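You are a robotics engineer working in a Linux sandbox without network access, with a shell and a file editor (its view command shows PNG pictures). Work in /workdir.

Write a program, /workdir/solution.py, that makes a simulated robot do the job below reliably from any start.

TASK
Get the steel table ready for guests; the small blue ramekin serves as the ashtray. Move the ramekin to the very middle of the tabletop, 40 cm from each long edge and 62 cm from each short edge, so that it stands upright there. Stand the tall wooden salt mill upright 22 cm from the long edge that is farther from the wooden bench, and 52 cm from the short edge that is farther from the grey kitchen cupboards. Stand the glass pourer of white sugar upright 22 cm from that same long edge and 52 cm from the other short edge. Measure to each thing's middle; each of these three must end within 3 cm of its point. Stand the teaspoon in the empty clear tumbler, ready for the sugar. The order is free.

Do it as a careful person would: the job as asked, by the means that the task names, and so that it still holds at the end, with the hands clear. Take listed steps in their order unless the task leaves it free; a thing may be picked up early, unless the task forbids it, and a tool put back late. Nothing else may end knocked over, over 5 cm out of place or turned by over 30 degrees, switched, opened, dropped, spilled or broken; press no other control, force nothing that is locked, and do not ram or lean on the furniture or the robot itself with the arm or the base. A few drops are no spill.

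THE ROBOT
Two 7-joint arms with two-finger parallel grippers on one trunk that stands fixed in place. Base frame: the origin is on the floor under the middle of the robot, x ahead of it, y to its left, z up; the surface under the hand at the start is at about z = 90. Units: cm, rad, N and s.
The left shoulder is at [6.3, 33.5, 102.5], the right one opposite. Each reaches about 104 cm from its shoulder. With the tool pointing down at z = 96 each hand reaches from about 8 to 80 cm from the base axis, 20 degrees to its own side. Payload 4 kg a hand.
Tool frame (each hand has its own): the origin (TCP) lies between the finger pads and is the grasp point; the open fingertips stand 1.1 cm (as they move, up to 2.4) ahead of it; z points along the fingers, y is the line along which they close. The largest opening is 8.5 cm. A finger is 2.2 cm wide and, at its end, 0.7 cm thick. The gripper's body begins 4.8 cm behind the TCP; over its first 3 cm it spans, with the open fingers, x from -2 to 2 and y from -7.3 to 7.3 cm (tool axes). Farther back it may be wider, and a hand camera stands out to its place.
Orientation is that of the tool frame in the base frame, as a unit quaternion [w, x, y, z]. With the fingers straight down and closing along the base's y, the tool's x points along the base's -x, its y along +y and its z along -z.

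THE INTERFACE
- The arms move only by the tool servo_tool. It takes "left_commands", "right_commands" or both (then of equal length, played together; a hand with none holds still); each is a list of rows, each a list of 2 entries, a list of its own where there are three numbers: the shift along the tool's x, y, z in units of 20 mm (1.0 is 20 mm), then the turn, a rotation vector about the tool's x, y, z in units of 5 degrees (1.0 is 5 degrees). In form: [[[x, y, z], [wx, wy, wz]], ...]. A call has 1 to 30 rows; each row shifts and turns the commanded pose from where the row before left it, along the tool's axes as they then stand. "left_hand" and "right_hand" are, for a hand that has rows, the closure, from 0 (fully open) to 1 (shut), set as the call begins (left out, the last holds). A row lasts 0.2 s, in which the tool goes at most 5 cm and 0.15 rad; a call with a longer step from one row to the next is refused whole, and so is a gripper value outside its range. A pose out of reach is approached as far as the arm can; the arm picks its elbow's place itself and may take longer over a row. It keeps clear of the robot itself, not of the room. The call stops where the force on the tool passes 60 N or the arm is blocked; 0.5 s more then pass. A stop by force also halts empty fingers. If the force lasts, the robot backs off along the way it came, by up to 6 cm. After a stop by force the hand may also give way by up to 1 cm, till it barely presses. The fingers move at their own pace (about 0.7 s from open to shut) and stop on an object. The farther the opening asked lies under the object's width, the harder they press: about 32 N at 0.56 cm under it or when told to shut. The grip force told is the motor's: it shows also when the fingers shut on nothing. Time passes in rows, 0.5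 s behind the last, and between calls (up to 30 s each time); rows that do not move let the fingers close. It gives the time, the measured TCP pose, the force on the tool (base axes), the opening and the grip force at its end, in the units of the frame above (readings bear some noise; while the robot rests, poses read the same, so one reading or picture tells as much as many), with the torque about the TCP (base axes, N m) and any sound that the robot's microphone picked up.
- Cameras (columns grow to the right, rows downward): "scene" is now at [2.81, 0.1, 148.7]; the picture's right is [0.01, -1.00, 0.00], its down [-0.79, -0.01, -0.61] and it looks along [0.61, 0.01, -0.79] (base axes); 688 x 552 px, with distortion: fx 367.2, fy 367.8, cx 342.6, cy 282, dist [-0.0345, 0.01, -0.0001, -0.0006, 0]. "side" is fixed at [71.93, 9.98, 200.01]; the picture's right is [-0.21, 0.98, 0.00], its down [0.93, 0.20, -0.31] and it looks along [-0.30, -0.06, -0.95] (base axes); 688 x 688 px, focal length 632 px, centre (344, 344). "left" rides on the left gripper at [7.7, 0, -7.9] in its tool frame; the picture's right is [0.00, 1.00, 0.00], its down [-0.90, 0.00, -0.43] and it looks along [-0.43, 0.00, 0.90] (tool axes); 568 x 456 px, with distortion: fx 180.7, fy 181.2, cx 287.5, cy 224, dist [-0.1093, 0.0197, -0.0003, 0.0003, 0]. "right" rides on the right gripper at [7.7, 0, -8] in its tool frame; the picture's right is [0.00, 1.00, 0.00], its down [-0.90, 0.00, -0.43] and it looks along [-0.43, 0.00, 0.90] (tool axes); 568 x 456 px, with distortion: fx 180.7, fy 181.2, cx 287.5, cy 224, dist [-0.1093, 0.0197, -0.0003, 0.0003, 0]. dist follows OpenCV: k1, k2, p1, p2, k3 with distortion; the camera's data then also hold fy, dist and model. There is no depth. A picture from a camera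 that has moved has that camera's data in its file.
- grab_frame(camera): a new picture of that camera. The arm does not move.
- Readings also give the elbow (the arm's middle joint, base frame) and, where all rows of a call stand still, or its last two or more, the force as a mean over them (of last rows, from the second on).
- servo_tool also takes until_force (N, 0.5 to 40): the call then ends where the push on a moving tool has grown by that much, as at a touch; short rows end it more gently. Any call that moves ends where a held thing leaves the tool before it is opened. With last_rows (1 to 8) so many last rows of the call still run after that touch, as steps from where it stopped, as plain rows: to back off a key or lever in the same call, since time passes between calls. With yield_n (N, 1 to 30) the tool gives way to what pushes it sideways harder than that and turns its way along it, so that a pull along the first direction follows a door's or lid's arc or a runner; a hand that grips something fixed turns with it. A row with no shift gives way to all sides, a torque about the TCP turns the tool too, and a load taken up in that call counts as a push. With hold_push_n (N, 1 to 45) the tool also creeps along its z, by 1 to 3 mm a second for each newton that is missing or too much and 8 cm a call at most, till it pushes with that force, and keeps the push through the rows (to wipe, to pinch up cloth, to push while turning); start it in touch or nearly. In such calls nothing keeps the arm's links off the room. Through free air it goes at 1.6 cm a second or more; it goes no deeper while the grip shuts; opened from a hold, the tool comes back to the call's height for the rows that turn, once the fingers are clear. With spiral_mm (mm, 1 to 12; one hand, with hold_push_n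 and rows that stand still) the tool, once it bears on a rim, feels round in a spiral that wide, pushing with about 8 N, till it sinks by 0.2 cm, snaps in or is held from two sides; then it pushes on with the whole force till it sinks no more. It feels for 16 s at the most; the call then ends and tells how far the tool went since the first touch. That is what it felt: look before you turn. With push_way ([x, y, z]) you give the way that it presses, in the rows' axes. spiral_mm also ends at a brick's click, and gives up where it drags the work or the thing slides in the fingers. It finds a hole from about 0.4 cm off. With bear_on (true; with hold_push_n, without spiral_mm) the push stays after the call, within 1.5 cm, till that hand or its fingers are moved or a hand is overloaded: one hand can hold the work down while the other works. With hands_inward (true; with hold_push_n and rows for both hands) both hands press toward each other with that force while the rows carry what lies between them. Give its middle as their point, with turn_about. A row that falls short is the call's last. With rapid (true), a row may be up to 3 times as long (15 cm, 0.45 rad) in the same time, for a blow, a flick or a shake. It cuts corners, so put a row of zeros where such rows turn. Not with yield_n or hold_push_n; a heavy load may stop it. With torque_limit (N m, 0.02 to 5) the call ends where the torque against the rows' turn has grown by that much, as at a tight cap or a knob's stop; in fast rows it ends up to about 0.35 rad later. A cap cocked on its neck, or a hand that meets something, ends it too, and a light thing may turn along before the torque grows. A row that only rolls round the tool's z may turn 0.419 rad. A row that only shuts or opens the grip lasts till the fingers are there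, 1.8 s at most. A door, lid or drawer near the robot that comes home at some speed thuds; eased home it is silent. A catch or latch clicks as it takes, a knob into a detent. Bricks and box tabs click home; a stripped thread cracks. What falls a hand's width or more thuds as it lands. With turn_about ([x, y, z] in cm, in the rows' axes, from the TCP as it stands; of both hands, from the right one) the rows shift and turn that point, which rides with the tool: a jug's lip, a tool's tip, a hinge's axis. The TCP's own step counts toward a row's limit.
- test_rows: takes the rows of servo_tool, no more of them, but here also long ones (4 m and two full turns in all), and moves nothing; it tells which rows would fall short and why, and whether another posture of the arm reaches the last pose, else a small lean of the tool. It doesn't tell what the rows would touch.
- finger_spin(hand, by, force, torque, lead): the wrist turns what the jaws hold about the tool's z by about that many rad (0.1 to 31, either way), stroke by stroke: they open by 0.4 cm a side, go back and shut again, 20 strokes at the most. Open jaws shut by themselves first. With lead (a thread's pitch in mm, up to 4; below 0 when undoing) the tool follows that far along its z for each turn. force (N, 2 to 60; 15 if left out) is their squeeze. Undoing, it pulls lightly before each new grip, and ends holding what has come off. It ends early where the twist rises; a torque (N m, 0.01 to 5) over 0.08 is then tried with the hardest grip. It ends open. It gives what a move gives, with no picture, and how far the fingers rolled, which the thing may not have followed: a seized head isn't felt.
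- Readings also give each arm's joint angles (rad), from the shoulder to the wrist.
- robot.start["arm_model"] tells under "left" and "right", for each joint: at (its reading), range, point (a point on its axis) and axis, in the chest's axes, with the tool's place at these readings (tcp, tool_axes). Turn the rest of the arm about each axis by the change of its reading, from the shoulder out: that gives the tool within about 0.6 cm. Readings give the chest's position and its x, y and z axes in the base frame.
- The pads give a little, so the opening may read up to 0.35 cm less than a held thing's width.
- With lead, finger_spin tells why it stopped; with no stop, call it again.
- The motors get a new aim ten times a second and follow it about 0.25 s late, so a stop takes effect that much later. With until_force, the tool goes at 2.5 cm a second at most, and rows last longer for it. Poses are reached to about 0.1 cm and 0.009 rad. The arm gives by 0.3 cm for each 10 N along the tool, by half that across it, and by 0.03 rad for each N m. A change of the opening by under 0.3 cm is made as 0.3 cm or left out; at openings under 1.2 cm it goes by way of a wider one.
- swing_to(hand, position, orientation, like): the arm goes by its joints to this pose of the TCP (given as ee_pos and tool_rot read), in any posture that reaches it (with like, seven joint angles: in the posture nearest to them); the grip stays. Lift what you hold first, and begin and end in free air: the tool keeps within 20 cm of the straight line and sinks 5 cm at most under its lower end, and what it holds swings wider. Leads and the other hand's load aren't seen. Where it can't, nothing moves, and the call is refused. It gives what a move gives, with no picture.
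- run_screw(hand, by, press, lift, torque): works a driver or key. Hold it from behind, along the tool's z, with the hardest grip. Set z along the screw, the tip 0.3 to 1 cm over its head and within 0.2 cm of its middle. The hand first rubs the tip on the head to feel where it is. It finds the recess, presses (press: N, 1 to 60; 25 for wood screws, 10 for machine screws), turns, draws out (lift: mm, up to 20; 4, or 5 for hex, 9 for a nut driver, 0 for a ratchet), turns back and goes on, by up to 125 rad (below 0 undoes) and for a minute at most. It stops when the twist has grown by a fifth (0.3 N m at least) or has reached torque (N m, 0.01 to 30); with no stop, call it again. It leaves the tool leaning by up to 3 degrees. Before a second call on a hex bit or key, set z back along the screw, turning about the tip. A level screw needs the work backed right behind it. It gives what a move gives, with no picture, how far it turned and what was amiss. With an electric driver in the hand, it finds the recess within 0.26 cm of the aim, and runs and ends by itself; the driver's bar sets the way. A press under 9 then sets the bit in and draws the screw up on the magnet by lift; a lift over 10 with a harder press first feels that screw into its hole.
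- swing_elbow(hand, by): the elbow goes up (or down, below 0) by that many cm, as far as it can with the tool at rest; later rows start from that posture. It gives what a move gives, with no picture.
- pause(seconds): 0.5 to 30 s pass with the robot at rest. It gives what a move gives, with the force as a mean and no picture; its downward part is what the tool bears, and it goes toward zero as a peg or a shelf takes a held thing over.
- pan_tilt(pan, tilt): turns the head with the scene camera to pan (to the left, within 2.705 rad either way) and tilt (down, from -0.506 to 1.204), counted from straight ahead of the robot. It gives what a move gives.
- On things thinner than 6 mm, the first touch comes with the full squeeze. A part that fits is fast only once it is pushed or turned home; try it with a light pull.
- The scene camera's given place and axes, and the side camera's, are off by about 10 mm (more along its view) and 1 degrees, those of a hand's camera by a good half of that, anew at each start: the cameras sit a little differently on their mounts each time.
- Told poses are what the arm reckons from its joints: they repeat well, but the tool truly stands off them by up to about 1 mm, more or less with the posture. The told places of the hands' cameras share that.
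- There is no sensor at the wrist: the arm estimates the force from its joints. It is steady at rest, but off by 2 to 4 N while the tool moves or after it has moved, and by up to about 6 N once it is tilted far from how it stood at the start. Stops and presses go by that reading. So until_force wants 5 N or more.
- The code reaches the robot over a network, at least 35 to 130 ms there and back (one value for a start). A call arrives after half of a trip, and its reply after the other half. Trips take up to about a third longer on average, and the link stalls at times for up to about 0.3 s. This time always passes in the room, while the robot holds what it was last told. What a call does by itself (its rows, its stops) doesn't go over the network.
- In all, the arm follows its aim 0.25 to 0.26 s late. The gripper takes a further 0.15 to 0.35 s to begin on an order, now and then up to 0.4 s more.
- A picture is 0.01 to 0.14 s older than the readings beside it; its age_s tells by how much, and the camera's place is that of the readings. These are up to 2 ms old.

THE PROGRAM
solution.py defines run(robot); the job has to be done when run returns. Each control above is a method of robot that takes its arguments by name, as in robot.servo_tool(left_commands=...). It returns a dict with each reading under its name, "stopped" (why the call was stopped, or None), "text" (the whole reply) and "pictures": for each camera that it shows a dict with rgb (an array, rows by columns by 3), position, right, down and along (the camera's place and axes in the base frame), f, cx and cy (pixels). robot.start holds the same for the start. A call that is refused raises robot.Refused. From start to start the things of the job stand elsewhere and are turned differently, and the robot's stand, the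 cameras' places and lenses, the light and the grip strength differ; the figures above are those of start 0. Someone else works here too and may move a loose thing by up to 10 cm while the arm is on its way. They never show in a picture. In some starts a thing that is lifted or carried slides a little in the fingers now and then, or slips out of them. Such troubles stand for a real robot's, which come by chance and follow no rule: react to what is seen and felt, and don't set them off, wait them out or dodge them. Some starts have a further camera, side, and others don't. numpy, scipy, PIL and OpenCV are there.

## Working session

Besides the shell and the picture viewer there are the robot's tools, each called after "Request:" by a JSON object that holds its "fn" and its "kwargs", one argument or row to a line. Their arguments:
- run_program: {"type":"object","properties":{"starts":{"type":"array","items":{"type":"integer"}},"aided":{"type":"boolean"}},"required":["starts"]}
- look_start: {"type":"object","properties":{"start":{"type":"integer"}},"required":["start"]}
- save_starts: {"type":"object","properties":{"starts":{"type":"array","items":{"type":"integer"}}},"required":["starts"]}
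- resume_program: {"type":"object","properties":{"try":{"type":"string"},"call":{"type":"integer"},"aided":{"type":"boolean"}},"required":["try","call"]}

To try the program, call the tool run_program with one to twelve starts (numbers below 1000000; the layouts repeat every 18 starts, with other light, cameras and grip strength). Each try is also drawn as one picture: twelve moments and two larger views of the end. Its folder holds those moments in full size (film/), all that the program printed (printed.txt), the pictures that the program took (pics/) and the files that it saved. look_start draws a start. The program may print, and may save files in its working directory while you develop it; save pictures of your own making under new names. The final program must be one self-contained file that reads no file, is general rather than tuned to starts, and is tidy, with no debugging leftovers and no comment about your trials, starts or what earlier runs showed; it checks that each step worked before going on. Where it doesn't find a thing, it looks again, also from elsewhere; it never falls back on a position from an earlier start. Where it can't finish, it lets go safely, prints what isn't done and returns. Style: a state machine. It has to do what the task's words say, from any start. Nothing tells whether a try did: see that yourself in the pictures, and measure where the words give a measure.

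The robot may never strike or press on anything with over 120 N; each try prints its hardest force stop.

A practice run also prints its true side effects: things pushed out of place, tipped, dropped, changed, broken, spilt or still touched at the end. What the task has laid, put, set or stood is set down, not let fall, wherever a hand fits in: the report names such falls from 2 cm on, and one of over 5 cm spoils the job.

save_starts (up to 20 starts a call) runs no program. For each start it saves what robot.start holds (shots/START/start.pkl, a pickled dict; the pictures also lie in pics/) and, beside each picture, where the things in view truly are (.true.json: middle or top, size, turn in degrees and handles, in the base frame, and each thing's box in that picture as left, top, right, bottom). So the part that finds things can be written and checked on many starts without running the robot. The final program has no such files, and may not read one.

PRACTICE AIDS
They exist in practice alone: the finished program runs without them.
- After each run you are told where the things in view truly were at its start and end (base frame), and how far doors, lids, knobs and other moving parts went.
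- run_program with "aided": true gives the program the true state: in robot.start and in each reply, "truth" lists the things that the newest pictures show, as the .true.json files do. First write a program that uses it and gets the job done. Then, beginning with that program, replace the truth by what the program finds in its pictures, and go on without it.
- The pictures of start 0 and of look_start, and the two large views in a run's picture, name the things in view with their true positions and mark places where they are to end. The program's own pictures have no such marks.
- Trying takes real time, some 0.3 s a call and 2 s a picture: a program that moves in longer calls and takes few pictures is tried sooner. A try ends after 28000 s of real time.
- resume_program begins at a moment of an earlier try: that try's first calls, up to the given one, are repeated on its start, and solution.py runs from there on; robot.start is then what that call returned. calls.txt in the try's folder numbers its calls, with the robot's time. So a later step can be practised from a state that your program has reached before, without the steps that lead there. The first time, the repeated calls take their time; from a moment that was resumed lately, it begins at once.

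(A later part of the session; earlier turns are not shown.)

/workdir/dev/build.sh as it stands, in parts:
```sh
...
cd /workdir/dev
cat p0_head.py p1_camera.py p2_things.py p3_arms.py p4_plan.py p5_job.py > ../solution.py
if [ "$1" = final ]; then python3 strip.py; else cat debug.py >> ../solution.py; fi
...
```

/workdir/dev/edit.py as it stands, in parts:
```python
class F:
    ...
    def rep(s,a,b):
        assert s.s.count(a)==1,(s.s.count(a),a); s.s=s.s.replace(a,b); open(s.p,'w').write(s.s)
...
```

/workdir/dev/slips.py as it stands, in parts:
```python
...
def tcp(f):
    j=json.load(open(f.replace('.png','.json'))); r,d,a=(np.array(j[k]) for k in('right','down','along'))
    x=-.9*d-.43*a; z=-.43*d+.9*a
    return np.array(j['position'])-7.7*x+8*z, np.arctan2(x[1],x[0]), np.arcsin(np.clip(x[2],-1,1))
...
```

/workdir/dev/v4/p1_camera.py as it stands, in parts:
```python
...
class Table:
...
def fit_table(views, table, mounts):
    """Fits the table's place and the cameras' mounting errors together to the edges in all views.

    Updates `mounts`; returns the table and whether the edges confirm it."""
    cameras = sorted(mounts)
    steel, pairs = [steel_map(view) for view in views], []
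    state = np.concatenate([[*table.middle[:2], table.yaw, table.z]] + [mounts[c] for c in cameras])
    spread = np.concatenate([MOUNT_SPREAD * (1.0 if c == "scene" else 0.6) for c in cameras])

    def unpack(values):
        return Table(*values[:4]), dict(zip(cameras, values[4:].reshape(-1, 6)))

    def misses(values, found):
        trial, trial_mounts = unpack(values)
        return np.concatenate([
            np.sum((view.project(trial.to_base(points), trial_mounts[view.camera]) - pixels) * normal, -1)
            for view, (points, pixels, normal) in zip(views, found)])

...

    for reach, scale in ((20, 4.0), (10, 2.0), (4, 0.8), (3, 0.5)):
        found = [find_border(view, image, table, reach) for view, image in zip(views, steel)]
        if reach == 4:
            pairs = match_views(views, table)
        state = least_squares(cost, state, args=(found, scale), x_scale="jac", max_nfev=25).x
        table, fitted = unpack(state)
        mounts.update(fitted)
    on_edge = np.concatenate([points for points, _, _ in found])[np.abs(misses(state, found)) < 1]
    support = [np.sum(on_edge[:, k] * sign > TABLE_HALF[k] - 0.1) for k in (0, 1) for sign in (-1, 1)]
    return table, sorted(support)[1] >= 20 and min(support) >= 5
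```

```bash
cd /workdir/dev; cat edit.py; python3 - <<'EOF'
from edit import F
f=F('p1_camera.py')
f.rep('''    on_edge = np.concatenate([points for points, _, _ in found])[np.abs(misses(state, found)) < 1]
''','''    on_edge = np.concatenate([points for points, _, _ in found])
''')
f.rep('''    return table, sorted(support)[1] >= 20 and min(support) >= 5''','''    return table, sorted(support)[1] >= 80''')
f.rep("returns the table and whether the edges confirm it.","returns the table and whether at least three of its edges confirm it.")
EOF
tail -8 p1_camera.py; cat p4_plan.py
```

```text
class F:
    def __init__(s,p): s.p='/workdir/dev/'+p; s.s=open(s.p).read()
    def rep(s,a,b):
        assert s.s.count(a)==1,(s.s.count(a),a); s.s=s.s.replace(a,b); open(s.p,'w').write(s.s)
    def between(s,a,b,new):
        i=s.s.index(a); j=s.s.index(b,i); s.s=s.s[:i]+new+s.s[j:]; open(s.p,'w').write(s.s)
        if reach == 4:
            pairs = match_views(views, table)
        state = least_squares(cost, state, args=(found, scale), x_scale="jac", max_nfev=25).x
        table, fitted = unpack(state)
        mounts.update(fitted)
    on_edge = np.concatenate([points for points, _, _ in found])
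    support = [np.sum(on_edge[:, k] * sign > TABLE_HALF[k] - 0.1) for k in (0, 1) for sign in (-1, 1)]
    return table, sorted(support)[1] >= 80


# ---------------------------------------------------------------- planning

HOVER, LAST_LOOK = 9.0, 5.5  # from the grasp, back along the fingers
CARRY_HEIGHTS = (3.5, 7.5, 12.0, 16.5, 21.0)
LONGEST_LEG = 14.0
EASY_COST, STUCK_COST = 9.0, 300.0
GRIP_POINTS = {MILL: (14.2, 0.0), POURER: (10.6, 0.0), RAMEKIN: (4.5, 4.15)}  # height, and how far off its axis
LYING_GRIP_POINTS = {MILL: (2.5, -0.5, 5.5, -3.5), POURER: (2.0, -0.5, 4.0), SPOON: (1.7,)}  # up from the middle
OPENINGS = {MILL: 8.5, POURER: 8.5, RAMEKIN: 3.6, SPOON: 4.0}
RELEASE_OPENINGS = {**OPENINGS, SPOON: 2.4}
HELD_WIDTHS = {MILL: (3.5, 5.9), POURER: (4.5, 7.1), RAMEKIN: (0.3, 1.6), SPOON: (0.3, 1.6)}


@dataclass(frozen=True)
class Grip:
    """A way to take a thing: the hand's lean, which wall (ramekin) or way round, and where along a lying thing."""
    lean: float
    side: int
    along: float
    cost: float


@dataclass(frozen=True)
class Hold:
    """How a thing sits in a hand: its middle in the tool frame, whether both head the same way, and its pitch."""
    offset: np.ndarray
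    way: int
    pitch: float

    @classmethod
    def between(cls, tool, thing):
        way = 1 if math.cos(thing[3] - tool[3]) > 0 else -1
        return cls((thing[:3] - tool[:3]) @ axes_of(tool), way, thing[4] - way * tool[4])

    def thing_poses(self, tools):
        turned = tools[..., 3:] * [1, self.way] + [math.pi * (self.way < 0), self.pitch]
        return np.concatenate([tools[..., :3] + axes_of(tools) @ self.offset, turned], -1)

    def tool_poses(self, things):
        tools = things.copy()
        tools[..., 3:] = (things[..., 3:] - [math.pi * (self.way < 0), self.pitch]) * [1, self.way]
        tools[..., :3] -= axes_of(tools) @ self.offset
        return tools


@dataclass
class Plan:
    name: str
    arm: Arm
    grip: Grip
    hold: Hold
    grasp: np.ndarray
    release: np.ndarray
    cost: float
    approach: list = None
    carry: list = None

    @property
    def length(self):
        return np.linalg.norm((self.release - self.grasp)[:2])

    def swept(self):
        """Balls in the base frame that cover hand and load along the whole way."""
        way = [backed_off(self.grasp, HOVER), self.grasp, *self.carry, self.release, backed_off(self.release, HOVER)]
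        balls = np.concatenate([hand_balls(OPENINGS[self.name]), load_balls(self.name, self.hold)])
        centres = placed(balls, sampled(np.array(way), 4))
        return np.column_stack([centres.reshape(-1, 3), np.tile(balls[:, 3], len(centres))])


def grips_for(name, sighting):
    if sighting.lying:
        leans, best, weight = ((-12, 0, 10, 20), 0.1, 40) if name == SPOON else ((0, 12, 24), 0.4, 10)
    else:
        leans, best, weight = (12, 20, 28, 36), 0.4, 10
    sides = (1, -1) if sighting.lying or name == RAMEKIN else (1,)
    points, poorer_view = (LYING_GRIP_POINTS[name], 1.5) if sighting.lying else ((0.0,), 0.0)
    return [Grip(lean, side, along, weight * (lean - best) ** 2 + poorer_view * (side < 0) + 4 * rank)
            for lean in np.radians(leans) for side in sides for rank, along in enumerate(points)]


def grasp_poses(name, sighting, grip, yaws, table):
    """Tool poses that take a thing: a standing one with each of the headings, a lying one across its length."""
    if not sighting.lying:
        height, aside = GRIP_POINTS[name]
        places = np.append(sighting.xy, table.z + height) + grip.side * aside * heading(yaws + math.pi / 2)
        return np.column_stack([places, yaws, np.full(len(yaws), grip.lean)])
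    toward, back = sighting.pose[3] + math.pi * (name != SPOON), grip.along
    tip, sin = fingertip(np.mean(HELD_WIDTHS[name])), math.sin(grip.lean)
    height = table.z + tip * math.cos(grip.lean) + 1.1 * abs(sin)
    if name == SPOON:
        back += tip * sin
    else:
        height = max(height + 0.4, sighting.pose[2])
    place = np.append(sighting.xy, height) - back * heading(toward)
    return np.array([[*place, toward + math.pi * (grip.side < 0), grip.side * grip.lean]])


def hold_at(grasp, sighting):
    thing = sighting.pose if sighting.lying else np.array([*sighting.pose[:3], grasp[3], sighting.pose[4]])
    return Hold.between(grasp, thing)


def load_balls(name, hold):
    """Balls in the tool frame that cover the held thing."""
    shape = SHAPES[name]
    if name == SPOON:
        balls = np.array([(6, 0, 0, 1.0), (4, 0, 0, 1.2), (1.5, 0, 0, 0.7), (-4.5, 0, 0, 0.6), (-6.5, 0, 0, 0.6)])
    else:
        along, turn = grid_of(np.linspace(-1, 1, int(shape.height / 4) + 2) * (shape.height / 2 - 1), full_circle(8)).T
        radius = shape.radius - 0.8
        balls = np.column_stack([along, radius * np.cos(turn), radius * np.sin(turn), np.ones(len(turn))])
    tool = np.zeros(5)
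    return np.column_stack([placed(balls, hold.thing_poses(tool)) @ axes_of(tool), balls[:, 3]])


def hangs(thing):
    """Whether a pose is that of the spoon with its bowl down."""
    return thing[4] < -0.7


def entry_pose(hold, release):
    """From where the held thing goes straight to its release pose."""
    thing = hold.thing_poses(release)
    if hangs(thing):
        return shifted(release, unit(UP - axes_of(thing)[:, 0]) * (SHAPES[TUMBLER].height + 2.8))
    return shifted(release, CARRY_HEIGHTS[0] * UP)


def sampled(waypoints, count):
    """Evenly spaced poses along each leg of paths given as arrays (..., waypoint, 5)."""
    shares = np.linspace(0, 1, count)[:, None]
    legs = waypoints[..., :-1, None, :] * (1 - shares) + waypoints[..., 1:, None, :] * shares
    return legs.reshape(waypoints.shape[:-2] + (-1, 5))


def simplified(waypoints):
    """Drops the waypoints that lie on the straight way between their neighbours."""
    kept = [waypoints[0]]
    for pose, following in zip(waypoints[1:], waypoints[2:]):
        line = np.linspace(kept[-1], following, 201)
        if np.abs((line - pose) * [1, 1, 1, 20, 20]).max(1).min() > 0.3:
            kept.append(pose)
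    return kept + [waypoints[-1]]


def short_legs(waypoints):
    """The waypoints after the first, with further ones wherever a leg is long."""
    return [pose for start, end in zip(waypoints, waypoints[1:])
            for pose in np.linspace(start, end, 2 + int(np.linalg.norm((end - start)[:3]) / LONGEST_LEG))[1:]]


class Planner:
    """Chooses hand, grip and ways that keep the arm within its reach and everything clear of other things."""

    def __init__(self, tabletop, arms, least_gap, misses):
        self.tabletop, self.table, self.arms = tabletop, tabletop.table, arms
        self.least_gap, self.misses = least_gap, misses

    def cost(self, arm, waypoints, balls, without=(), count=12, grounded=False):
        """The cost of paths (..., waypoint, 5); infinite where they can't be taken.

        On grounded paths the fingers may come down to the table."""
        poses = sampled(np.asarray(waypoints), count)
        centres = placed(balls, poses)
        gaps = np.min(self.tabletop.gap(centres, without) - balls[:, 3], -1)
        aloft = balls[:, 3] > (2 if grounded else 0)
        gaps = np.minimum(gaps, np.min(centres[..., aloft, 2] - balls[aloft, 3], -1) - self.table.z + 0.5)
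        tight, strain = np.maximum(4 - gaps, 0) ** 2, arm.strain(poses)
        cost = tight.max(-1) + tight.mean(-1) + 6 * strain ** 2
        return np.where((gaps.min(-1) < self.least_gap) | (strain > 1), np.inf, cost)

    def travel(self, arm, goal):
        """Waypoints for the empty hand from where it is to a pose, over the top of everything, or None."""
        start, routes = arm.pose, []
        for turns, level, eased in itertools.product((-1, 0, 1), self.table.z + np.array([27, 23, 18]), (0, 1)):
            end = np.array([*goal[:3], start[3] + wrap(goal[3] - start[3]) + turns * 2 * math.pi, goal[4]])
            rise, sink = (shifted(pose, max(level - pose[2], 0) * UP) for pose in (start, end))
            for pose in (rise, sink)[:2 * eased]:
                pose[4] += 0.3 * unit(pose[:2] - arm.shoulder[:2]) @ heading(pose[3])[:2]
            half = (rise + sink) / 2
            for place, lean in itertools.product((half[:3], [42, 20 * arm.side, level]), (half[4], 0.0, 0.35, -0.35)):
                routes.append([start, rise, np.array([*place, half[3], lean]), sink, end])
        routes = np.array(routes)
        legs = np.diff(routes, axis=1)
        costs = (self.cost(arm, routes, hand_balls(WIDE_OPEN)) + 0.03 * np.linalg.norm(legs[..., :3], axis=-1).sum(-1)
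                 + 0.5 * np.abs(legs[..., 3:]).sum((1, 2)) + 0.3 * np.maximum(self.table.z + 27 - routes[:, 2, 2], 0))
        return simplified(routes[costs.argmin()])[1:] if np.isfinite(costs.min()) else None

    def drop_risk(self, name, hold, routes, floor):
        """The cost of a slip along each route. From higher up a thing bounces farther, at worst off the table."""
        tools = sampled(routes, 8)
        heights, steps = tools[..., 2] - floor, np.linalg.norm(np.diff(tools[..., :3], axis=1), axis=-1)
        below = hold.thing_poses(tools)[..., :3] * [1, 1, 0] + (self.table.z + 1.5) * UP
        off, onto = (np.clip(1 - room / (4 + 0.6 * np.abs(heights)), 0, 1)
                     for room in (self.table.margin(below), self.tabletop.gap(below, (name,))))
        risks = 0.8 * off + 0.2 * onto + 0.006 * heights
        return np.sum((risks[:, 1:] + risks[:, :-1]) / 2 * steps, -1)

    def carry(self, arm, name, hold, start, release):
        """The cost of the cheapest way for a held thing to its entry pose, as low as it can be, and its waypoints.

        The thing may rise straight up from whatever it rests against, and it goes by one corner. One that has to be
        tilted does so evenly, or else keeps level as far as the corner and may climb there."""
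        load, entry = load_balls(name, hold), entry_pose(hold, release)
        balls = np.concatenate([hand_balls(HELD_WIDTHS[name][1]), load])
        untouched = balls[self.tabletop.gap(placed(balls, start), (name,)) > balls[:, 3] + self.least_gap]
        floor = start[2] - (hull_points(name, hold.thing_poses(start))[:, 2].min() - self.table.z)
        corners = self.table.to_base(grid_of(np.arange(-35.0, 0, 7), np.arange(-49.0, 50, 7), [0.0]))[:, :2]
        corners = np.vstack([(start[:2] + entry[:2]) / 2, corners])
        first, second = (np.linalg.norm(corners - pose[:2], axis=1) + 0.1 for pose in (start, entry))
        detour = first + second - first[0] - second[0]
        corners, first, second, detour = (values[detour < 30] for values in (corners, first, second, detour))
        manners = ((False, 0), (True, 0), (True, 9.5)) if abs(entry[4] - start[4]) > 0.3 else ((False, 0),)
        best = np.inf, None
        for lift, turns, (level, climb) in itertools.product(CARRY_HEIGHTS, (0, -1, 1), manners):
            end = np.array([*entry[:3], start[3] + wrap(entry[3] - start[3]) + turns * 2 * math.pi, entry[4]])
            base = (0.3 if name == SPOON else 2.0) * (lift - CARRY_HEIGHTS[0]) + abs(end[3] - start[3])
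            if base >= best[0] or abs(end[3] - start[3]) > 5.5 or lift + climb > CARRY_HEIGHTS[-1]:
                continue
            rise, sink = (shifted(pose, max(floor + lift - pose[2], 0) * UP) for pose in (start, end))
            middles = rise + (sink - rise) * (first / (first + second))[:, None]
            middles[:, :2] = corners
            if level:
                middles[:, 2::2] = rise[2::2]
            routes = np.array([[start, rise, middle, shifted(middle, climb * UP), sink, end] for middle in middles])
            costs = self.cost(arm, routes[:, 1:-1], balls, (name,), 18) + 0.2 * detour + 0.5 * (detour > 0)
            costs += base + self.drop_risk(name, hold, routes, floor)
            costs += max(self.cost(arm, [start, rise], untouched, (name,), grounded=True),
                         self.cost(arm, [sink, end], balls, (name,), grounded=True)) / 4
            if costs.min() < best[0]:
                best = costs.min(), simplified(routes[costs.argmin()])
        return best

    def rim_gaps(self, tools):
        """How far the hand stays from the tumbler's wall in each pose."""
        hand, shape = hand_balls(RELEASE_OPENINGS[SPOON]), SHAPES[TUMBLER]
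        centres = placed(hand, tools) - np.append(self.tabletop.things[TUMBLER].xy, self.table.z + shape.height)
        beside = np.hypot(centres[..., 0], centres[..., 1]) - shape.radius
        return np.min(np.hypot(beside, np.maximum(centres[..., 2], 0)) - hand[:, 3], -1)

    def releases(self, arm, name, hold, targets):
        """Tool poses that let go at the targets, with the costs of coming down to each and backing off from it.

        The spoon goes as deep into the tumbler as the hand's room over the rim allows."""
        releases, balls = hold.tool_poses(targets), hand_balls(RELEASE_OPENINGS[name])
        without, raised = (name,), np.zeros(len(targets))
        if hangs(targets[0]):
            without += (TUMBLER,)
            for _ in range(10):
                raised += 0.2 * (self.rim_gaps(releases + np.outer(raised, [0, 0, 1, 0, 0])) < 0.3)
            releases[:, 2] += raised
        else:
            balls = np.concatenate([balls, load_balls(name, hold)])
        paths = [[backed_off(pose, HOVER), pose, entry_pose(hold, pose)] for pose in releases]
        return releases, self.cost(arm, paths, balls, without, 6, True) + np.where(raised < 1.7, 3 * raised, np.inf)

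    def route(self, plan, start):
        """Completes a plan with the way for its thing from a pose on; tells whether there is one."""
        cost, waypoints = self.carry(plan.arm, plan.name, plan.hold, start, plan.release)
        if waypoints is not None:
            plan.cost, plan.carry, plan.release[3] = plan.cost + cost, short_legs(waypoints), waypoints[-1][3]
        return waypoints is not None

    def complete(self, plan):
        """Completes a plan with the empty hand's way to the thing as well; tells whether there are both."""
        plan.approach = self.travel(plan.arm, backed_off(plan.grasp, HOVER))
        if plan.approach is None:
            return False
        plan.grasp[3] = plan.approach[-1][3]
        return self.route(plan, plan.grasp)

    def plans(self, name, targets):
        """Yields whole plans for taking a thing to one of the target poses, the cheaper ones first."""
        sighting, drafts = self.tabletop.things[name], []
        for arm, grip in itertools.product(self.arms if len(targets) else [], grips_for(name, sighting)):
            grasps = grasp_poses(name, sighting, grip, full_circle(24), self.table)
            hold = hold_at(grasps[0], sighting)
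            releases, costs = self.releases(arm, name, hold, targets)
            paths = [[backed_off(pose, HOVER), pose] for pose in grasps]
            costs += sum(5 * (miss.grip.side == grip.side) + 4 * (miss.grip.lean == grip.lean) + 2 * (miss.arm is arm)
                         for miss in self.misses if miss.name == name)
            costs = costs + grip.cost + self.cost(arm, paths, hand_balls(OPENINGS[name]), (name,), 6, True)[:, None]
            for index in np.argsort(costs + np.abs(wrap(grasps[:, None, 3] - releases[:, 3])), None)[:9:4]:
                i, j = np.unravel_index(index, costs.shape)
                if np.isfinite(costs[i, j]):
                    drafts.append(Plan(name, arm, grip, hold, grasps[i].copy(), releases[j].copy(), costs[i, j]))
        finished = filter(self.complete, sorted(drafts, key=lambda d: d.cost))
        while batch := list(itertools.islice(finished, 5)):
            yield from sorted(batch, key=lambda p: p.cost)

    def onward_plans(self, plan, targets):
        """The same for a thing that is already in the hand."""
        if not len(targets):
            return []
        start, (releases, costs) = plan.arm.pose, self.releases(plan.arm, plan.name, plan.hold, targets)
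        way = np.abs(wrap(releases[:, 3] - start[3])) + np.linalg.norm(releases[:, :2] - start[:2], axis=1)
        drafts = [Plan(plan.name, plan.arm, plan.grip, plan.hold, start, releases[k].copy(), costs[k], [])
                  for k in np.argsort(costs + way)[:16:3] if np.isfinite(costs[k])]
        return sorted((draft for draft in drafts if self.route(draft, start)), key=lambda p: p.cost + p.length / 2)

    def suppose(self, tabletop):
        return Planner(tabletop, self.arms, self.least_gap, self.misses)

    def best_plan(self, name):
        return next(self.plans(name, self.tabletop.targets(name)), None)

    def schedule(self, names, known):
        """The cost of doing the things in their best order, and that order.

        `known` keeps what has been worked out for each set of things still to do."""
        if frozenset(names) not in known:
            best = STUCK_COST * len(names), names
            for name in names:
                if plan := self.best_plan(name):
                    rest = [other for other in names if other != name]
                    cost, order = self.suppose(self.tabletop.after(plan)).schedule(rest, known)
                    best = min(best, (plan.cost + cost, [name, *order]))
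                if best[0] < EASY_COST * len(names):
                    break
            known[frozenset(names)] = best
        return known[frozenset(names)]

    def proposals(self, names, movable):
        """Plans for the next move: a thing to its goal or else, where all are stuck, another out of the way."""
        top = self.tabletop
        for name in self.schedule(names, {})[1]:
            yield from self.plans(name, top.targets(name))
        for count, name in itertools.product((1, 2), [name for name in names if not self.best_plan(name)]):
            for others in itertools.combinations([other for other in movable if other != name], count):
                if freed := self.suppose(top.without(*others)).best_plan(name):
                    yield from self.clearing_plans(others, freed.swept())

    def clearing_plans(self, names, balls):
        """Plans that take those of the things that are in the balls' way to a spare spot."""
        for name in names:
            sighting = self.tabletop.things[name]
            if np.min(body_distance(name, sighting.pose, balls[:, :3]) - balls[:, 3]) < 2:
                yield from self.plans(name, self.tabletop.spare_targets(name, sighting.xy, balls))


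def first_followed(plans):
    """The first plan that the robot itself finds within its reach."""
    for plan in plans:
        waypoints = [*plan.approach, *simplified([plan.grasp, *plan.carry]), plan.release]
        if plan.arm.can_follow([*waypoints, backed_off(plan.release, HOVER)]):
            return plan
    return None
```

```bash
cd /workdir; cat runs/025_start142/printed.txt; sed -n 20,60p runs/025_start142/calls.txt | cut -c1-200; cat dev/slips.py
```

```text
The teaspoon slipped out of the fingers.
The teaspoon slipped out of the fingers.
The teaspoon slipped out of the fingers.
The teaspoon slipped out of the fingers.
The teaspoon slipped out of the fingers.
The table is ready.
20 66.6 s grab_frame
21 66.7 s grab_frame
22 68.5 s servo_tool
23 68.5 s grab_frame
24 68.6 s grab_frame
25 70.4 s servo_tool
26 72.2 s servo_tool
27 72.2 s grab_frame
28 75.2 s servo_tool
29 78.6 s servo_tool
30 79.9 s servo_tool
31 80.0 s grab_frame
32 81.3 s servo_tool
33 81.4 s grab_frame
34 81.5 s grab_frame
35 83.2 s servo_tool
36 83.4 s grab_frame
37 83.5 s grab_frame
38 85.7 s servo_tool
39 85.8 s grab_frame
40 85.9 s grab_frame
41 87.5 s servo_tool
42 87.5 s grab_frame
43 87.6 s grab_frame
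44 89.5 s servo_tool
45 90.8 s servo_tool
46 93.0 s servo_tool
47 94.8 s servo_tool
48 95.9 s servo_tool
49 100.9 s servo_tool
50 105.9 s servo_tool
51 105.9 s grab_frame
52 118.8 s test_rows
53 124.6 s servo_tool
54 124.6 s grab_frame
55 124.8 s grab_frame
56 126.9 s servo_tool
57 127.0 s grab_frame
58 127.1 s grab_frame
59 129.0 s servo_tool
60 130.6 s servo_tool
# slips.py RUN... : the last two hand pictures of each spoon carry that ended with shut fingers -> /tmp/a.png
import sys, glob, json, numpy as np
from PIL import Image, ImageDraw
def carries(run):
    run='/workdir/runs/'+run
    calls=[l.split() for l in open(run+'/calls.txt')]
    fs=sorted(f for f in glob.glob(run+'/pics/*.png') if not f.split('/')[-1].startswith('000'))
    it=iter(fs); seq=[(int(c[0]),float(c[1]),c[3][0] if c[3]!='grab_frame' else 'g',next(it) if c[3]=='grab_frame' else None) for c in calls]
    code=''.join('S' if f and 'scene' in f else 'H' if f else ('m' if k=='s' else k) for _,_,k,f in seq)
    import re
    for m in re.finditer(r'HmmmH((?:t*mHS)+)(t*m+)',code):
        pics=[seq[i] for i in range(m.start()+4,m.end(1)) if code[i]=='H']
        yield pics,code[m.end(1):m.end()+1]
def tcp(f):
    j=json.load(open(f.replace('.png','.json'))); r,d,a=(np.array(j[k]) for k in('right','down','along'))
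    x=-.9*d-.43*a; z=-.43*d+.9*a
    return np.array(j['position'])-7.7*x+8*z, np.arctan2(x[1],x[0]), np.arcsin(np.clip(x[2],-1,1))
if __name__=='__main__':
    rows=[]
    for run in sys.argv[1:]:
        for pics,after in carries(run):
            p,yaw,pitch=tcp(pics[-1][3])
            if p[2]>110 and abs(pitch)>.8 and after.startswith('mmmmH'): print(run,'inserted after',len(pics)-1,'legs',round(pics[-1][1]-pics[0][1],1),'s'); continue
            print(run,pics[-1][0],'legs',len(pics)-1,'t',round(pics[-1][1]-pics[0][1],1),[np.round([*tcp(q[3])[0],*tcp(q[3])[1:]],1).tolist() for q in pics[-2:]],after)
            for q in pics[-2:]:
                im=Image.open(q[3]).convert('RGB').crop((137,40,437,330)).resize((233,225))
                ImageDraw.Draw(im).text((2,2),f"{run[9:]} #{q[0]} {np.round(tcp(q[3])[0],1)}",fill=(255,0,0)); rows.append(im)
    W=Image.new('RGB',(1400,225*((len(rows)+5)//6)))
    for k,im in enumerate(rows): W.paste(im,(233*(k%6),225*(k//6)))
    W.save('/tmp/a.png')
```

```bash
cd /workdir/dev; cat > t_events.py <<'EOF'
import sys, glob, re, os, json, numpy as np
from slips import tcp
def seqs(run):
    calls=[l.split() for l in open(run+'/calls.txt')]
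    fs=sorted(f for f in glob.glob(run+'/pics/*.png') if not f.split('/')[-1].startswith('000'))
    it=iter(fs); seq=[(int(c[0]),float(c[1]),c[3][0] if c[3]!='grab_frame' else 'g',next(it,'') if c[3]=='grab_frame' else None) for c in calls]
    code=''.join('S' if f and 'scene' in f else 'H' if f else ('m' if k=='s' else k) for _,_,k,f in seq)
    return seq,code
for p in sys.argv[1:]:
  for run in sorted(glob.glob(f'/workdir/runs/{p}*'),key=lambda r:int(r.split('start')[1])):
    seq,code=seqs(run); out=[]
    for m in re.finditer(r'H(m{2,3})H((?:t*mHS)+)',code):
        pics=[seq[i] for i in range(m.end(1),m.end(2)) if code[i]=='H']
        p0=tcp(pics[0][3])[0]; p1,yaw,pitch=tcp(pics[-1][3])
        kind='S' if len(m.group(1))==3 else {0:'r',1:'r',2:'p',3:'m'}.get(int((p0[2]-89)/4),'?')
        re_=len(re.findall('t+',m.group(2)))
        done= kind!='S' or (abs(pitch)>.8 and code[m.end():].startswith('mmmmH'))
        out.append(f"{kind}{pics[-1][1]-pics[0][1]:.0f}"+('R'*re_)+('' if done else f'!({len(pics)-1},z{p1[2]-90:.0f})'))
    pr=open(run+'/printed.txt').read()
    print(os.path.basename(run),' '.join(out),'| slips',{n:pr.count(n+' slipped') for n in('teaspoon','mill','pourer','ramekin') if pr.count(n+' slipped')})
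EOF
python3 t_events.py 017 018 023 024 025
```

```text
017_start84 S2!(1,z5) S18 r17 m8 p14 | slips {'teaspoon': 1}
017_start85 S18 r11 m13 p15 | slips {}
017_start86 r15 m9 S2!(1,z5) S2!(1,z5) S21 p16R p8 | slips {'teaspoon': 2, 'pourer': 1}
017_start87 r19 m6 m13 S10!(4,z14) S12 p14 | slips {'teaspoon': 1, 'mill': 1}
017_start88 r9 m16 S14 p15 | slips {}
017_start89 S7!(4,z7) S18 r15 m6R p5R m11 p16 | slips {'teaspoon': 1}
017_start90 S20 r8 m12 p16 | slips {}
017_start91 S17 r8 m9 p15 | slips {}
017_start92 S19 r9 m9 p17 | slips {}
017_start93 r10 m14 S17 p13 | slips {}
017_start94 S16 r10 m8 p15 | slips {}
017_start95 r5R r3R r16 p11 S14 m14 | slips {}
018_start96 S25R r14 m15 p15 | slips {}
018_start97 S14 r10 m9 p8R p13 | slips {}
018_start98 S14 r10 m10R m7 p13R p8 | slips {}
018_start99 S17R r13 m8 p7R p13 | slips {}
018_start100 S16 r11 m8 p15 | slips {}
018_start101 r22 S16 m5R m9 p15 | slips {}
018_start102 S20 r16 m8 p13 | slips {}
018_start103 S17 r11 m12 p13 | slips {}
018_start104 r18 m10 p18 | slips {}
018_start105 S16 r18 m14 p17 | slips {}
018_start106 r11R m16 S14 p16 | slips {}
018_start107 S13!(6,z13) r14 m8 S15 p8R p11 | slips {'teaspoon': 1}
023_start108 S14 r8 m12 p17 | slips {}
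023_start109 S14 r3 m8 p7R p8R p10 | slips {}
023_start110 S20 r10 m6 m7R m8 p17 | slips {'mill': 1}
023_start111 r9 m14 p16 m10 S21 m10 | slips {}
023_start112 S16 r15 m9 p16 | slips {}
023_start113 p11 r17 S15 m15 | slips {}
023_start114 S16 r14 m3R m9R m10 p13 | slips {'mill': 1}
023_start115 S8!(4,z15) p5R p16 S13 r8R m15 r11R r19 | slips {'teaspoon': 1}
023_start116 S15!(6,z22) r12 m12 p15 | slips {}
023_start117 S16 r15 m9 p18 | slips {}
023_start118 S7!(4,z13) S3!(2,z10) S8!(4,z14) r12 p17R p5 m9 S3!(2,z11) S12 | slips {'teaspoon': 4}
023_start119 m10 p19 S19 r24 | slips {}
024_start120 S20 r16 m8 p13 | slips {}
024_start121 S4!(2,z10) S4!(2,z13) r12 p16 m5R m16 | slips {'teaspoon': 2}
024_start122 S20 r15 m8 p16 | slips {}
024_start123 S16 p5R p10R p6 r18 m13R m6 | slips {}
024_start124 r10 S15 m16 p16 | slips {}
024_start125 S20 r15 m8 p16 | slips {}
024_start126 S12 r7 m11 p16 | slips {}
024_start127 S17 r8 m9 p8R p11 | slips {}
024_start128 S18 r10 m9 p16 | slips {}
024_start129 r11 m15 S2!(1,z4) S17 p13 | slips {'teaspoon': 1}
024_start130 S15 r10 m8 p15 | slips {}
024_start131 p11 r16 S14 m14 | slips {}
025_start132 S8!(4,z7) p11 S8!(4,z10) r15 S14!(6,z22) m14 | slips {'teaspoon': 2}
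025_start133  | slips {}
025_start134 S19 r14 m13 p17 | slips {}
025_start135 S18 r13 m8 p15 | slips {}
025_start136 S14!(6,z18) r11 p14 m9 S4!(2,z13) | slips {'teaspoon': 2}
025_start137 m9 S4!(2,z7) S20 p18 r23 | slips {'teaspoon': 1}
025_start138 r19 m9 S8!(4,z7) S16 p7R p11 | slips {'teaspoon': 1}
025_start139 S22 r14 m14 p14 | slips {}
025_start140 S2!(1,z4) S16 S13 r15 m9 p16 | slips {'teaspoon': 2}
025_start141 S17 p11 r16 m13 | slips {}
025_start142 S8!(4,z7) r13R S3!(2,z7) m8R p15 m14 p5 S1!(1,z4) S6!(3,z20) S6!(4,z15) S12 p4R p5 | slips {'teaspoon': 5}
025_start143 S9!(4,z7) r15 m9 S20 p17 | slips {'teaspoon': 1}
```

```bash
cd /workdir/dev; python3 slips.py 025_start142 025_start132 025_start136
```

```text
025_start142 42 legs 4 t 7.5 [[47.6, -10.2, 96.7, 2.6, 0.2], [47.2, -17.1, 96.7, 2.3, 0.2]] mmmmmmmS
025_start142 110 legs 2 t 3.1 [[48.9, -13.7, 94.4, 2.5, 0.2], [49.1, -13.6, 96.9, 2.5, 0.2]] mmmmmmS
025_start142 279 legs 1 t 1.4 [[56.7, -12.5, 92.6, 1.5, 0.2], [56.7, -12.5, 94.4, 1.5, 0.2]] mmmmmmmS
025_start142 315 legs 3 t 5.6 [[53.3, -17.0, 101.2, -1.2, -0.2], [53.2, -17.1, 109.5, -1.2, -0.2]] mmmmmmS
025_start142 348 legs 4 t 6.5 [[56.5, -20.9, 96.8, -1.1, 0.2], [56.4, -20.9, 104.7, -1.1, 0.2]] mmmmmS
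025_start142 inserted after 5 legs 11.7 s
025_start132 42 legs 4 t 8.1 [[40.2, -2.8, 96.8, -1.1, 0.2], [42.2, -6.9, 96.7, -1.2, 0.2]] mmmmmmS
025_start132 130 legs 4 t 8.5 [[35.1, -6.7, 96.6, 1.8, -0.0], [40.3, -14.3, 100.1, 1.7, 0.3]] mmmmmmS
025_start132 211 legs 6 t 13.9 [[49.9, -29.6, 107.2, 1.6, 0.4], [57.5, -38.7, 112.0, 1.3, 0.7]] mmmmH
025_start136 49 legs 6 t 13.5 [[51.8, -24.1, 106.2, 2.3, 0.2], [52.2, -31.6, 108.1, 2.2, -0.2]] mmmmmmS
025_start136 181 legs 2 t 3.6 [[59.0, -39.1, 94.4, -0.8, -0.2], [60.1, -39.5, 103.4, -0.8, -0.2]] mmmmmmmS
```

View /tmp/a.png

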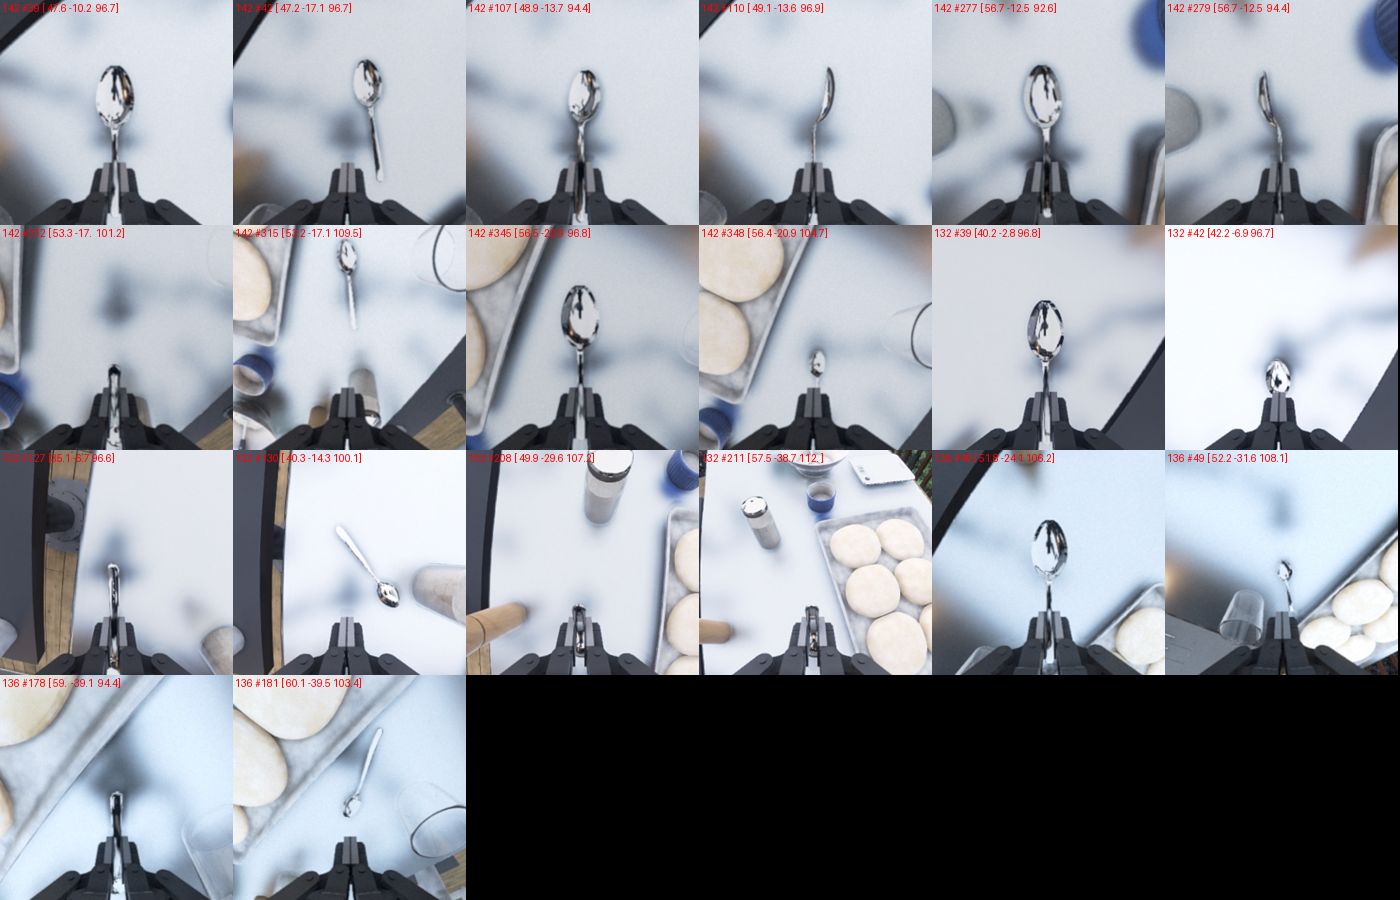

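```bash
cd /workdir; sed -n 100,114p runs/025_start142/calls.txt; cat > solution.py <<'EOF'
def run(robot):
    print(robot.start.get("stopped"), "|", robot.start.get("text"))
    for hand in ("left", "right"):
        robot.grab_frame(camera=hand)
    r = robot.pause(seconds=2)
    print(r["text"])
EOF
```

```text
100 189.5 s servo_tool
101 189.6 s grab_frame
102 192.6 s servo_tool
103 196.2 s servo_tool
104 197.5 s servo_tool
105 197.6 s grab_frame
106 198.9 s servo_tool
107 199.0 s grab_frame
108 199.1 s grab_frame
109 200.6 s servo_tool
110 200.7 s grab_frame
111 200.8 s grab_frame
112 202.6 s servo_tool
113 203.8 s servo_tool
114 205.9 s servo_tool
```

Request:
{"fn": "resume_program", "kwargs": {
  "try": "025_start142",
  "call": 109
}}

```text
start 142: the program ran to its end; ended at 203 s after 3 calls; force stops 0; side effects: teaspoon is still touched; picture: runs/026_start142/film.png
truly, at the start (base frame, cm): ramekin middle [54.3, 10.6, 92.3], turned 179.0 degrees; steel table top [70.0, 0.0, 90.0], turned -90.0 degrees; salt mill middle [35.5, -33.9, 99.0], turned 177.0 degrees; sugar pourer middle [40.0, 37.3, 96.7], turned -24.0 degrees; teaspoon middle [45.1, -1.2, 90.7], turned 166.0 degrees; tumbler middle [45.8, -32.4, 94.6], turned -156.0 degrees; basil sprig middle [61.2, 36.3, 99.7], turned -111.0 degrees; basil sprig middle [57.0, 42.6, 98.9], turned -85.0 degrees
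truly, at the end (base frame, cm): ramekin middle [70.6, 0.4, 92.3], turned -174.0 degrees; steel table top [70.0, 0.0, 90.0], turned -90.0 degrees; salt mill middle [35.5, -33.9, 99.0], turned 177.0 degrees; sugar pourer middle [40.0, 37.3, 96.7], turned -24.0 degrees; teaspoon middle [47.3, -12.1, 94.6], turned 133.0 degrees; tumbler middle [45.8, -32.4, 94.6], turned -156.0 degrees; dough ball middle [75.0, -18.0, 91.7]; dough ball middle [74.3, -31.3, 91.8]; baking tray middle [82.0, -32.0, 91.3], turned -90.0 degrees; dough ball middle [88.9, -19.0, 91.7]; dough ball middle [75.5, -45.2, 91.8]; basil sprig middle [60.3, 45.4, 99.9], turned -103.0 degrees; flour bowl middle [73.5, 20.4, 94.0], turned -90.0 degrees; basil sprig middle [57.0, 42.6, 98.9], turned -85.0 degrees; dough ball middle [87.4, -32.3, 92.2]
None | time: 200.6
left_ee_pos: [25.14, 60.05, 121.97]
left_tool_rot: [-0.044, 0.887, 0.452, 0.088]
left_wrist_force: [1.6, -0.1, -2.3]
left_moment: [0.16, 0.2, 0.15]
left_width: 8.53
left_gripper_force: 0.1
left_joint angles: [-0.295, -0.115, 0.565, 1.412, 0.075, 1.63, -0.065]
left_elbow: [1.52, 32.29, 144.31]
right_ee_pos: [48.95, -13.65, 96.82]
right_tool_rot: [-0.082, 0.32, 0.943, 0.027]
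right_wrist_force: [-0.2, 0.8, -0.1]
right_moment: [-0.25, 0.05, -0.1]
right_width: 0.27
right_gripper_force: 35.4
right_joint angles: [0.206, 0.527, -0.195, 1.433, -0.051, 1.281, 2.126]
right_elbow: [26.79, -29.18, 138.9]
right joints allow a turn about the tool's z of: [6.109, -1.92]
chest position: [-0.02, -0.02, 102.49]
chest axes: [[1.0, 0.0, 0.0], [0.0, 1.0, 0.0], [0.0, 0.0, 1.0]]
head pan, tilt: [0.0, 0.901]
time: 203.3
left_ee_pos: [25.14, 60.05, 121.97]
left_tool_rot: [-0.044, 0.887, 0.452, 0.088]
left_wrist_force: [1.3, -0.1, -2.3]
left_mean force: [1.47, -0.12, -2.3]
left_moment: [0.16, 0.17, 0.14]
left_width: 8.53
left_gripper_force: 0.1
left_joint angles: [-0.295, -0.115, 0.565, 1.412, 0.075, 1.63, -0.065]
left_elbow: [1.52, 32.29, 144.31]
right_ee_pos: [48.95, -13.66, 96.81]
right_tool_rot: [-0.082, 0.319, 0.944, 0.027]
right_wrist_force: [-0.1, 0.9, -0.2]
right_mean force: [-0.14, 0.83, -0.25]
right_moment: [-0.25, 0.06, -0.09]
right_width: 0.27
right_gripper_force: 35.6
right_joint angles: [0.206, 0.527, -0.195, 1.433, -0.051, 1.281, 2.126]
right_elbow: [26.79, -29.18, 138.9]
chest position: [-0.02, -0.02, 102.49]
chest axes: [[1.0, 0.0, 0.0], [0.0, 1.0, 0.0], [0.0, 0.0, 1.0]]
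head pan, tilt: [0.0, 0.901]
```

```bash
cd /workdir/dev; python3 - <<'EOF'
from edit import F
f=F('p4_plan.py')
f.rep("SPOON: (0.3, 1.6)}","SPOON: (0.1, 1.6)}")
EOF
./build.sh final; cat t_roll.py; cat base.py; cat t_risk.py; cat debug.py build.sh
```

```text
long lines: [] lines 1667
from t_plan import *
def apply(top,p):
    end=p.hold.thing_poses(p.release)
    if hangs(end): del top.things[SPOON]; top.spoon_home=True
    else: top.things[p.name]=Sighting(end)
def scenario(k):
    s=90+k%18; job=setup(s); top=job.top; t=top.table; rng=np.random.default_rng(k); f=f'/tmp/sc{k}.pkl'
    if os.path.exists(f):
        P,top.spoon_home,n=pickle.load(open(f,'rb')); top.things={a:Sighting(b) for a,b in P.items()}; return job,n
    n=(MILL,POURER,MILL,SPOON)[(k//18+k)%4]
    while job.choose()==State.APPROACH and job.plan.name!=n: job.surveyed=True; apply(top,job.plan)
    way=job.plan.hold.thing_poses(sampled(np.array([job.plan.grasp,*job.plan.carry]),8))
    def ok(p):
        H=np.vstack([hull_points(n,p)+a*heading(p[3]) for a in (0,)]+[hull_points(n,p).mean(0)+np.outer(np.linspace(-.45,.45,9)*SHAPES[n].height,heading(p[3]))+b*SHAPES[n].radius*heading(p[3]+1.57) for b in (-.9,.9)])
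        return top.gap(H,(n,)).min()>0.01 and t.margin(H).min()>0
    while True:
        a=rng.uniform(0,7); p=resting_poses(n,way[rng.integers(len(way)),:2]+(rng.uniform(0,6) if n==SPOON else SHAPES[n].height/2+2)*heading(a)[:2],[a],t,True)[0]
        if ok(p): break
    d=0.3*rng.choice([-1,1])*heading(a+1.57)
    for _ in range(0 if n==SPOON else rng.integers(60)):
        if not ok(shifted(p,d)): break
        p=shifted(p,d)
    top.things[n]=Sighting(p); pickle.dump(({a:b.pose for a,b in top.things.items()},top.spoon_home,n),open(f,'wb')); return job,n
if __name__=='__main__':
  for k in eval(sys.argv[1]):
    job,n=scenario(k); top=job.top; out=[]; t0=time.time(); job.surveyed=True; p0=top.things[n].pose
    while job.choose()==State.APPROACH and len(out)<12:
        job.surveyed=True; p=job.plan; apply(top,p); out.append(p.name[:3]+('' if top.is_done(p.name) else '*'))
    left=[m for m in job.tries if not top.is_done(m)]
    print(k,n[:3],top.table.to_table(p0[:3])[:2],round(math.degrees(p0[3])),' '.join(out),'STUCK %s'%left if left else '',round(time.time()-t0),flush=True)
import math, pickle, time
import numpy as np
from scipy.spatial.transform import Rotation as Rot

def qmat(q):
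    return Rot.from_quat([q[1], q[2], q[3], q[0]]).as_matrix()

def down(yaw, lean=0.0):
    c, s = math.cos(yaw), math.sin(yaw)
    R = np.array([[c, s, 0], [s, -c, 0], [0, 0, -1.0]])
    return R @ Rot.from_rotvec([0, lean, 0]).as_matrix()

class X:
    def __init__(s, robot):
        s.r = robot; s.last = robot.start; s.log = []
        s.yaw = {'left': -math.pi, 'right': math.pi}; s.lean = {'left': 0., 'right': 0.}
    def pose(s, h):
        return np.array(s.last[h + '_ee_pos'], float), qmat(s.last[h + '_tool_rot'])
    def rows(s, h, p, yaw, lean, n):
        p0, R0 = s.pose(h); y0, l0 = s.yaw[h], s.lean[h]
        out = []; pa, Ra = p0, R0
        for i in range(1, n + 1):
            t = i / n; t = t*t*(3-2*t) if n > 3 else t
            pb = p0 + (np.array(p) - p0) * t; Rb = down(y0 + (yaw - y0) * t, l0 + (lean - l0) * t)
            out.append([(Ra.T @ (pb - pa) / 2).tolist(), (Rot.from_matrix(Ra.T @ Rb).as_rotvec() / math.radians(5)).tolist()])
            pa, Ra = pb, Rb
        s.yaw[h], s.lean[h] = yaw, lean
        return out
    def go(s, step=3.0, **kw):
        t = {h: kw.pop(h) for h in ('left', 'right') if h in kw}
        n = 1
        for h, (p, yaw, lean) in t.items():
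            n = max(n, math.ceil(np.linalg.norm(np.array(p) - s.pose(h)[0]) / step), math.ceil(math.hypot(yaw - s.yaw[h], lean - s.lean[h]) / 0.09))
        rows = {h: s.rows(h, *v, n) for h, v in t.items()}
        for i in range(0, n, 30):
            t0 = time.time()
            s.last = s.r.servo_tool(**{h + '_commands': r[i:i + 30] for h, r in rows.items()}, **kw)
            if s.last['stopped']: break
        for h, v in t.items():
            print('go', h, np.round(v[0], 2), round(math.degrees(v[1])), round(math.degrees(v[2])), '->', s.last[h + '_ee_pos'], 'rot err %.3f' % np.linalg.norm(Rot.from_matrix(s.pose(h)[1].T @ down(v[1], v[2])).as_rotvec()), 'q', s.last[h + '_joint angles'], 'F', s.last[h + '_wrist_force'], 'w', s.last[h + '_width'], s.last['stopped'], 't', s.last['time'])
    def grip(s, h, c):
        s.last = s.r.servo_tool(**{h + '_commands': [[[0, 0, 0], [0, 0, 0]]], h + '_hand': c})
        print('grip', h, c, s.last[h + '_width'], s.last[h + '_gripper_force'], s.last[h + '_wrist_force'], s.last['stopped'], s.last['time'])
    def shot(s, cam, tag):
        r = s.r.grab_frame(camera=cam)
        d = {k: v for k, v in r.items() if k != 'pictures'}
        d['pic'] = dict(r['pictures'][cam]); d['cam'] = cam; d['tag'] = tag
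        s.log.append(d)
        return r
    def save(s):
        pickle.dump(s.log, open('log.pkl', 'wb'))
from t_plan import *
def risk(top,p):
    way=np.array([p.grasp,*p.carry]); legs=np.diff(way,axis=0)
    dur=np.maximum(np.linalg.norm(legs[:,:3],axis=1)/1.8,np.linalg.norm(legs[:,3:],axis=1)/.085)*.2+1.2
    rng=np.random.default_rng(0); N=20000; k=rng.choice(len(dur),N,p=dur/dur.sum()); tools=way[k]+rng.uniform(0,1,(N,1))*legs[k]
    th=p.hold.thing_poses(tools); h=th[:,2]-p.hold.thing_poses(p.grasp)[2]
    if p.name==SPOON: d=rng.uniform(0,1,N)*(1+.65*h)
    else: d=np.where(rng.uniform(0,1,N)<(0 if p.name==RAMEKIN else np.clip(.05*h,0,1)),rng.uniform(7,20,N),rng.uniform(0,2,N))
    land=th[:,:3]*[1,1,0]+(top.table.z+1.5)*UP+d[:,None]*heading(rng.uniform(0,2*np.pi,N))
    off=top.table.margin(land)<1; on=~off&(top.gap(land,(p.name,))<1.5)
    return off.mean(),on.mean(),h.mean(),dur.sum()
tot={}
for s in eval(sys.argv[1]):
    job=setup(s,int(sys.argv[2]) if len(sys.argv)>2 else 0); top=job.top; out=[]; t0=time.time()
    while job.choose()==State.APPROACH:
        job.surveyed=True; p=job.plan; end=p.hold.thing_poses(p.release); r=risk(top,p); tot.setdefault(p.name,[]).append((*r,p.cost))
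        if hangs(end): del top.things[SPOON]; top.spoon_home=True
        else: top.things[p.name]=Sighting(end)
        out.append(f"{p.name[:3]}{'' if top.is_done(p.name) else '*'} {p.arm.name[0]} l{p.carry[0][2]-p.grasp[2]:.0f} c{p.cost:.0f} off{100*r[0]:.0f} on{100*r[1]:.0f}")
    left=[n for n in job.tries if not top.is_done(n)]
    print(s,' | '.join(out),'STUCK %s'%left if left else '',round(time.time()-t0),flush=True)
for n,v in tot.items(): print(n,len(v),'off%% %.2f on%% %.2f h %.1f t %.1f cost %.1f'%tuple(np.mean(v,0)*[100,100,1,1,1]))


LOG = open("log.txt", "w")
JOB = []


def debug(job, *what):
    np.set_printoptions(precision=2, suppress=True, linewidth=220)
    if job: JOB[:] = [job]
    if not JOB: return
    job = JOB[0]
    def short(w):
        if isinstance(w, dict): return " ".join("%s%s" % (k[:3], short(v)) for k, v in w.items())
        if isinstance(w, Sighting): return "(%.1f %.1f%s s%.2f)" % (*w.xy, " %.0f/%.0f" % tuple(np.degrees(w.pose[3:])) if w.pose[4] < 1.5 else "", w.score)
        if isinstance(w, Plan): return "PLAN %s %s lean %.0f side %d cost %.1f grasp %s release %s legs %d top %.1f" % (w.name, w.arm.name, math.degrees(w.grip.lean), w.grip.side, w.cost, w.grasp, w.release, len(w.carry), max(c[2] for c in w.carry) - w.grasp[2])
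        if isinstance(w, str): return w.replace("the commanded pose now lies on the row's line, as far along as the tool got", "").replace("the force on the tool changed by as much as was asked", "touch")
        return str(w)
    r = job.link.readings
    tail = ""
    if job.plan and isinstance(what[0], str) and what[0] in ("down", "shut", "leg", "set"):
        n = job.plan.arm.name
        tail = "| at %s F %s w %s" % (job.plan.arm.pose, r[n + "_wrist_force"], r[n + "_width"])
    if isinstance(what[0], State) and what[0].name in ("CHOOSE", "AIM", "LET_GO", "REROUTE"):
        tail = "| J %s %s" % (np.array(r["left_joint angles"]), np.array(r["right_joint angles"]))
    extra = [l for l in r.get("text", "").split("\n") if "sound" in l or "heard" in l or "out of reach" in l]
    print("%6.1f" % r["time"], "#%d" % job.link.count, *[short(w) for w in what], tail, *extra, file=LOG, flush=True)


_call = Link.call
Link.count = 0
def _counted(self, control, **arguments):
    self.count += 1
    return _call(self, control, **arguments)
Link.call = _counted
#!/bin/bash
cd /workdir/dev
cat p0_head.py p1_camera.py p2_things.py p3_arms.py p4_plan.py p5_job.py > ../solution.py
if [ "$1" = final ]; then python3 strip.py; else cat debug.py >> ../solution.py; fi
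python3 -m py_compile ../solution.py
```

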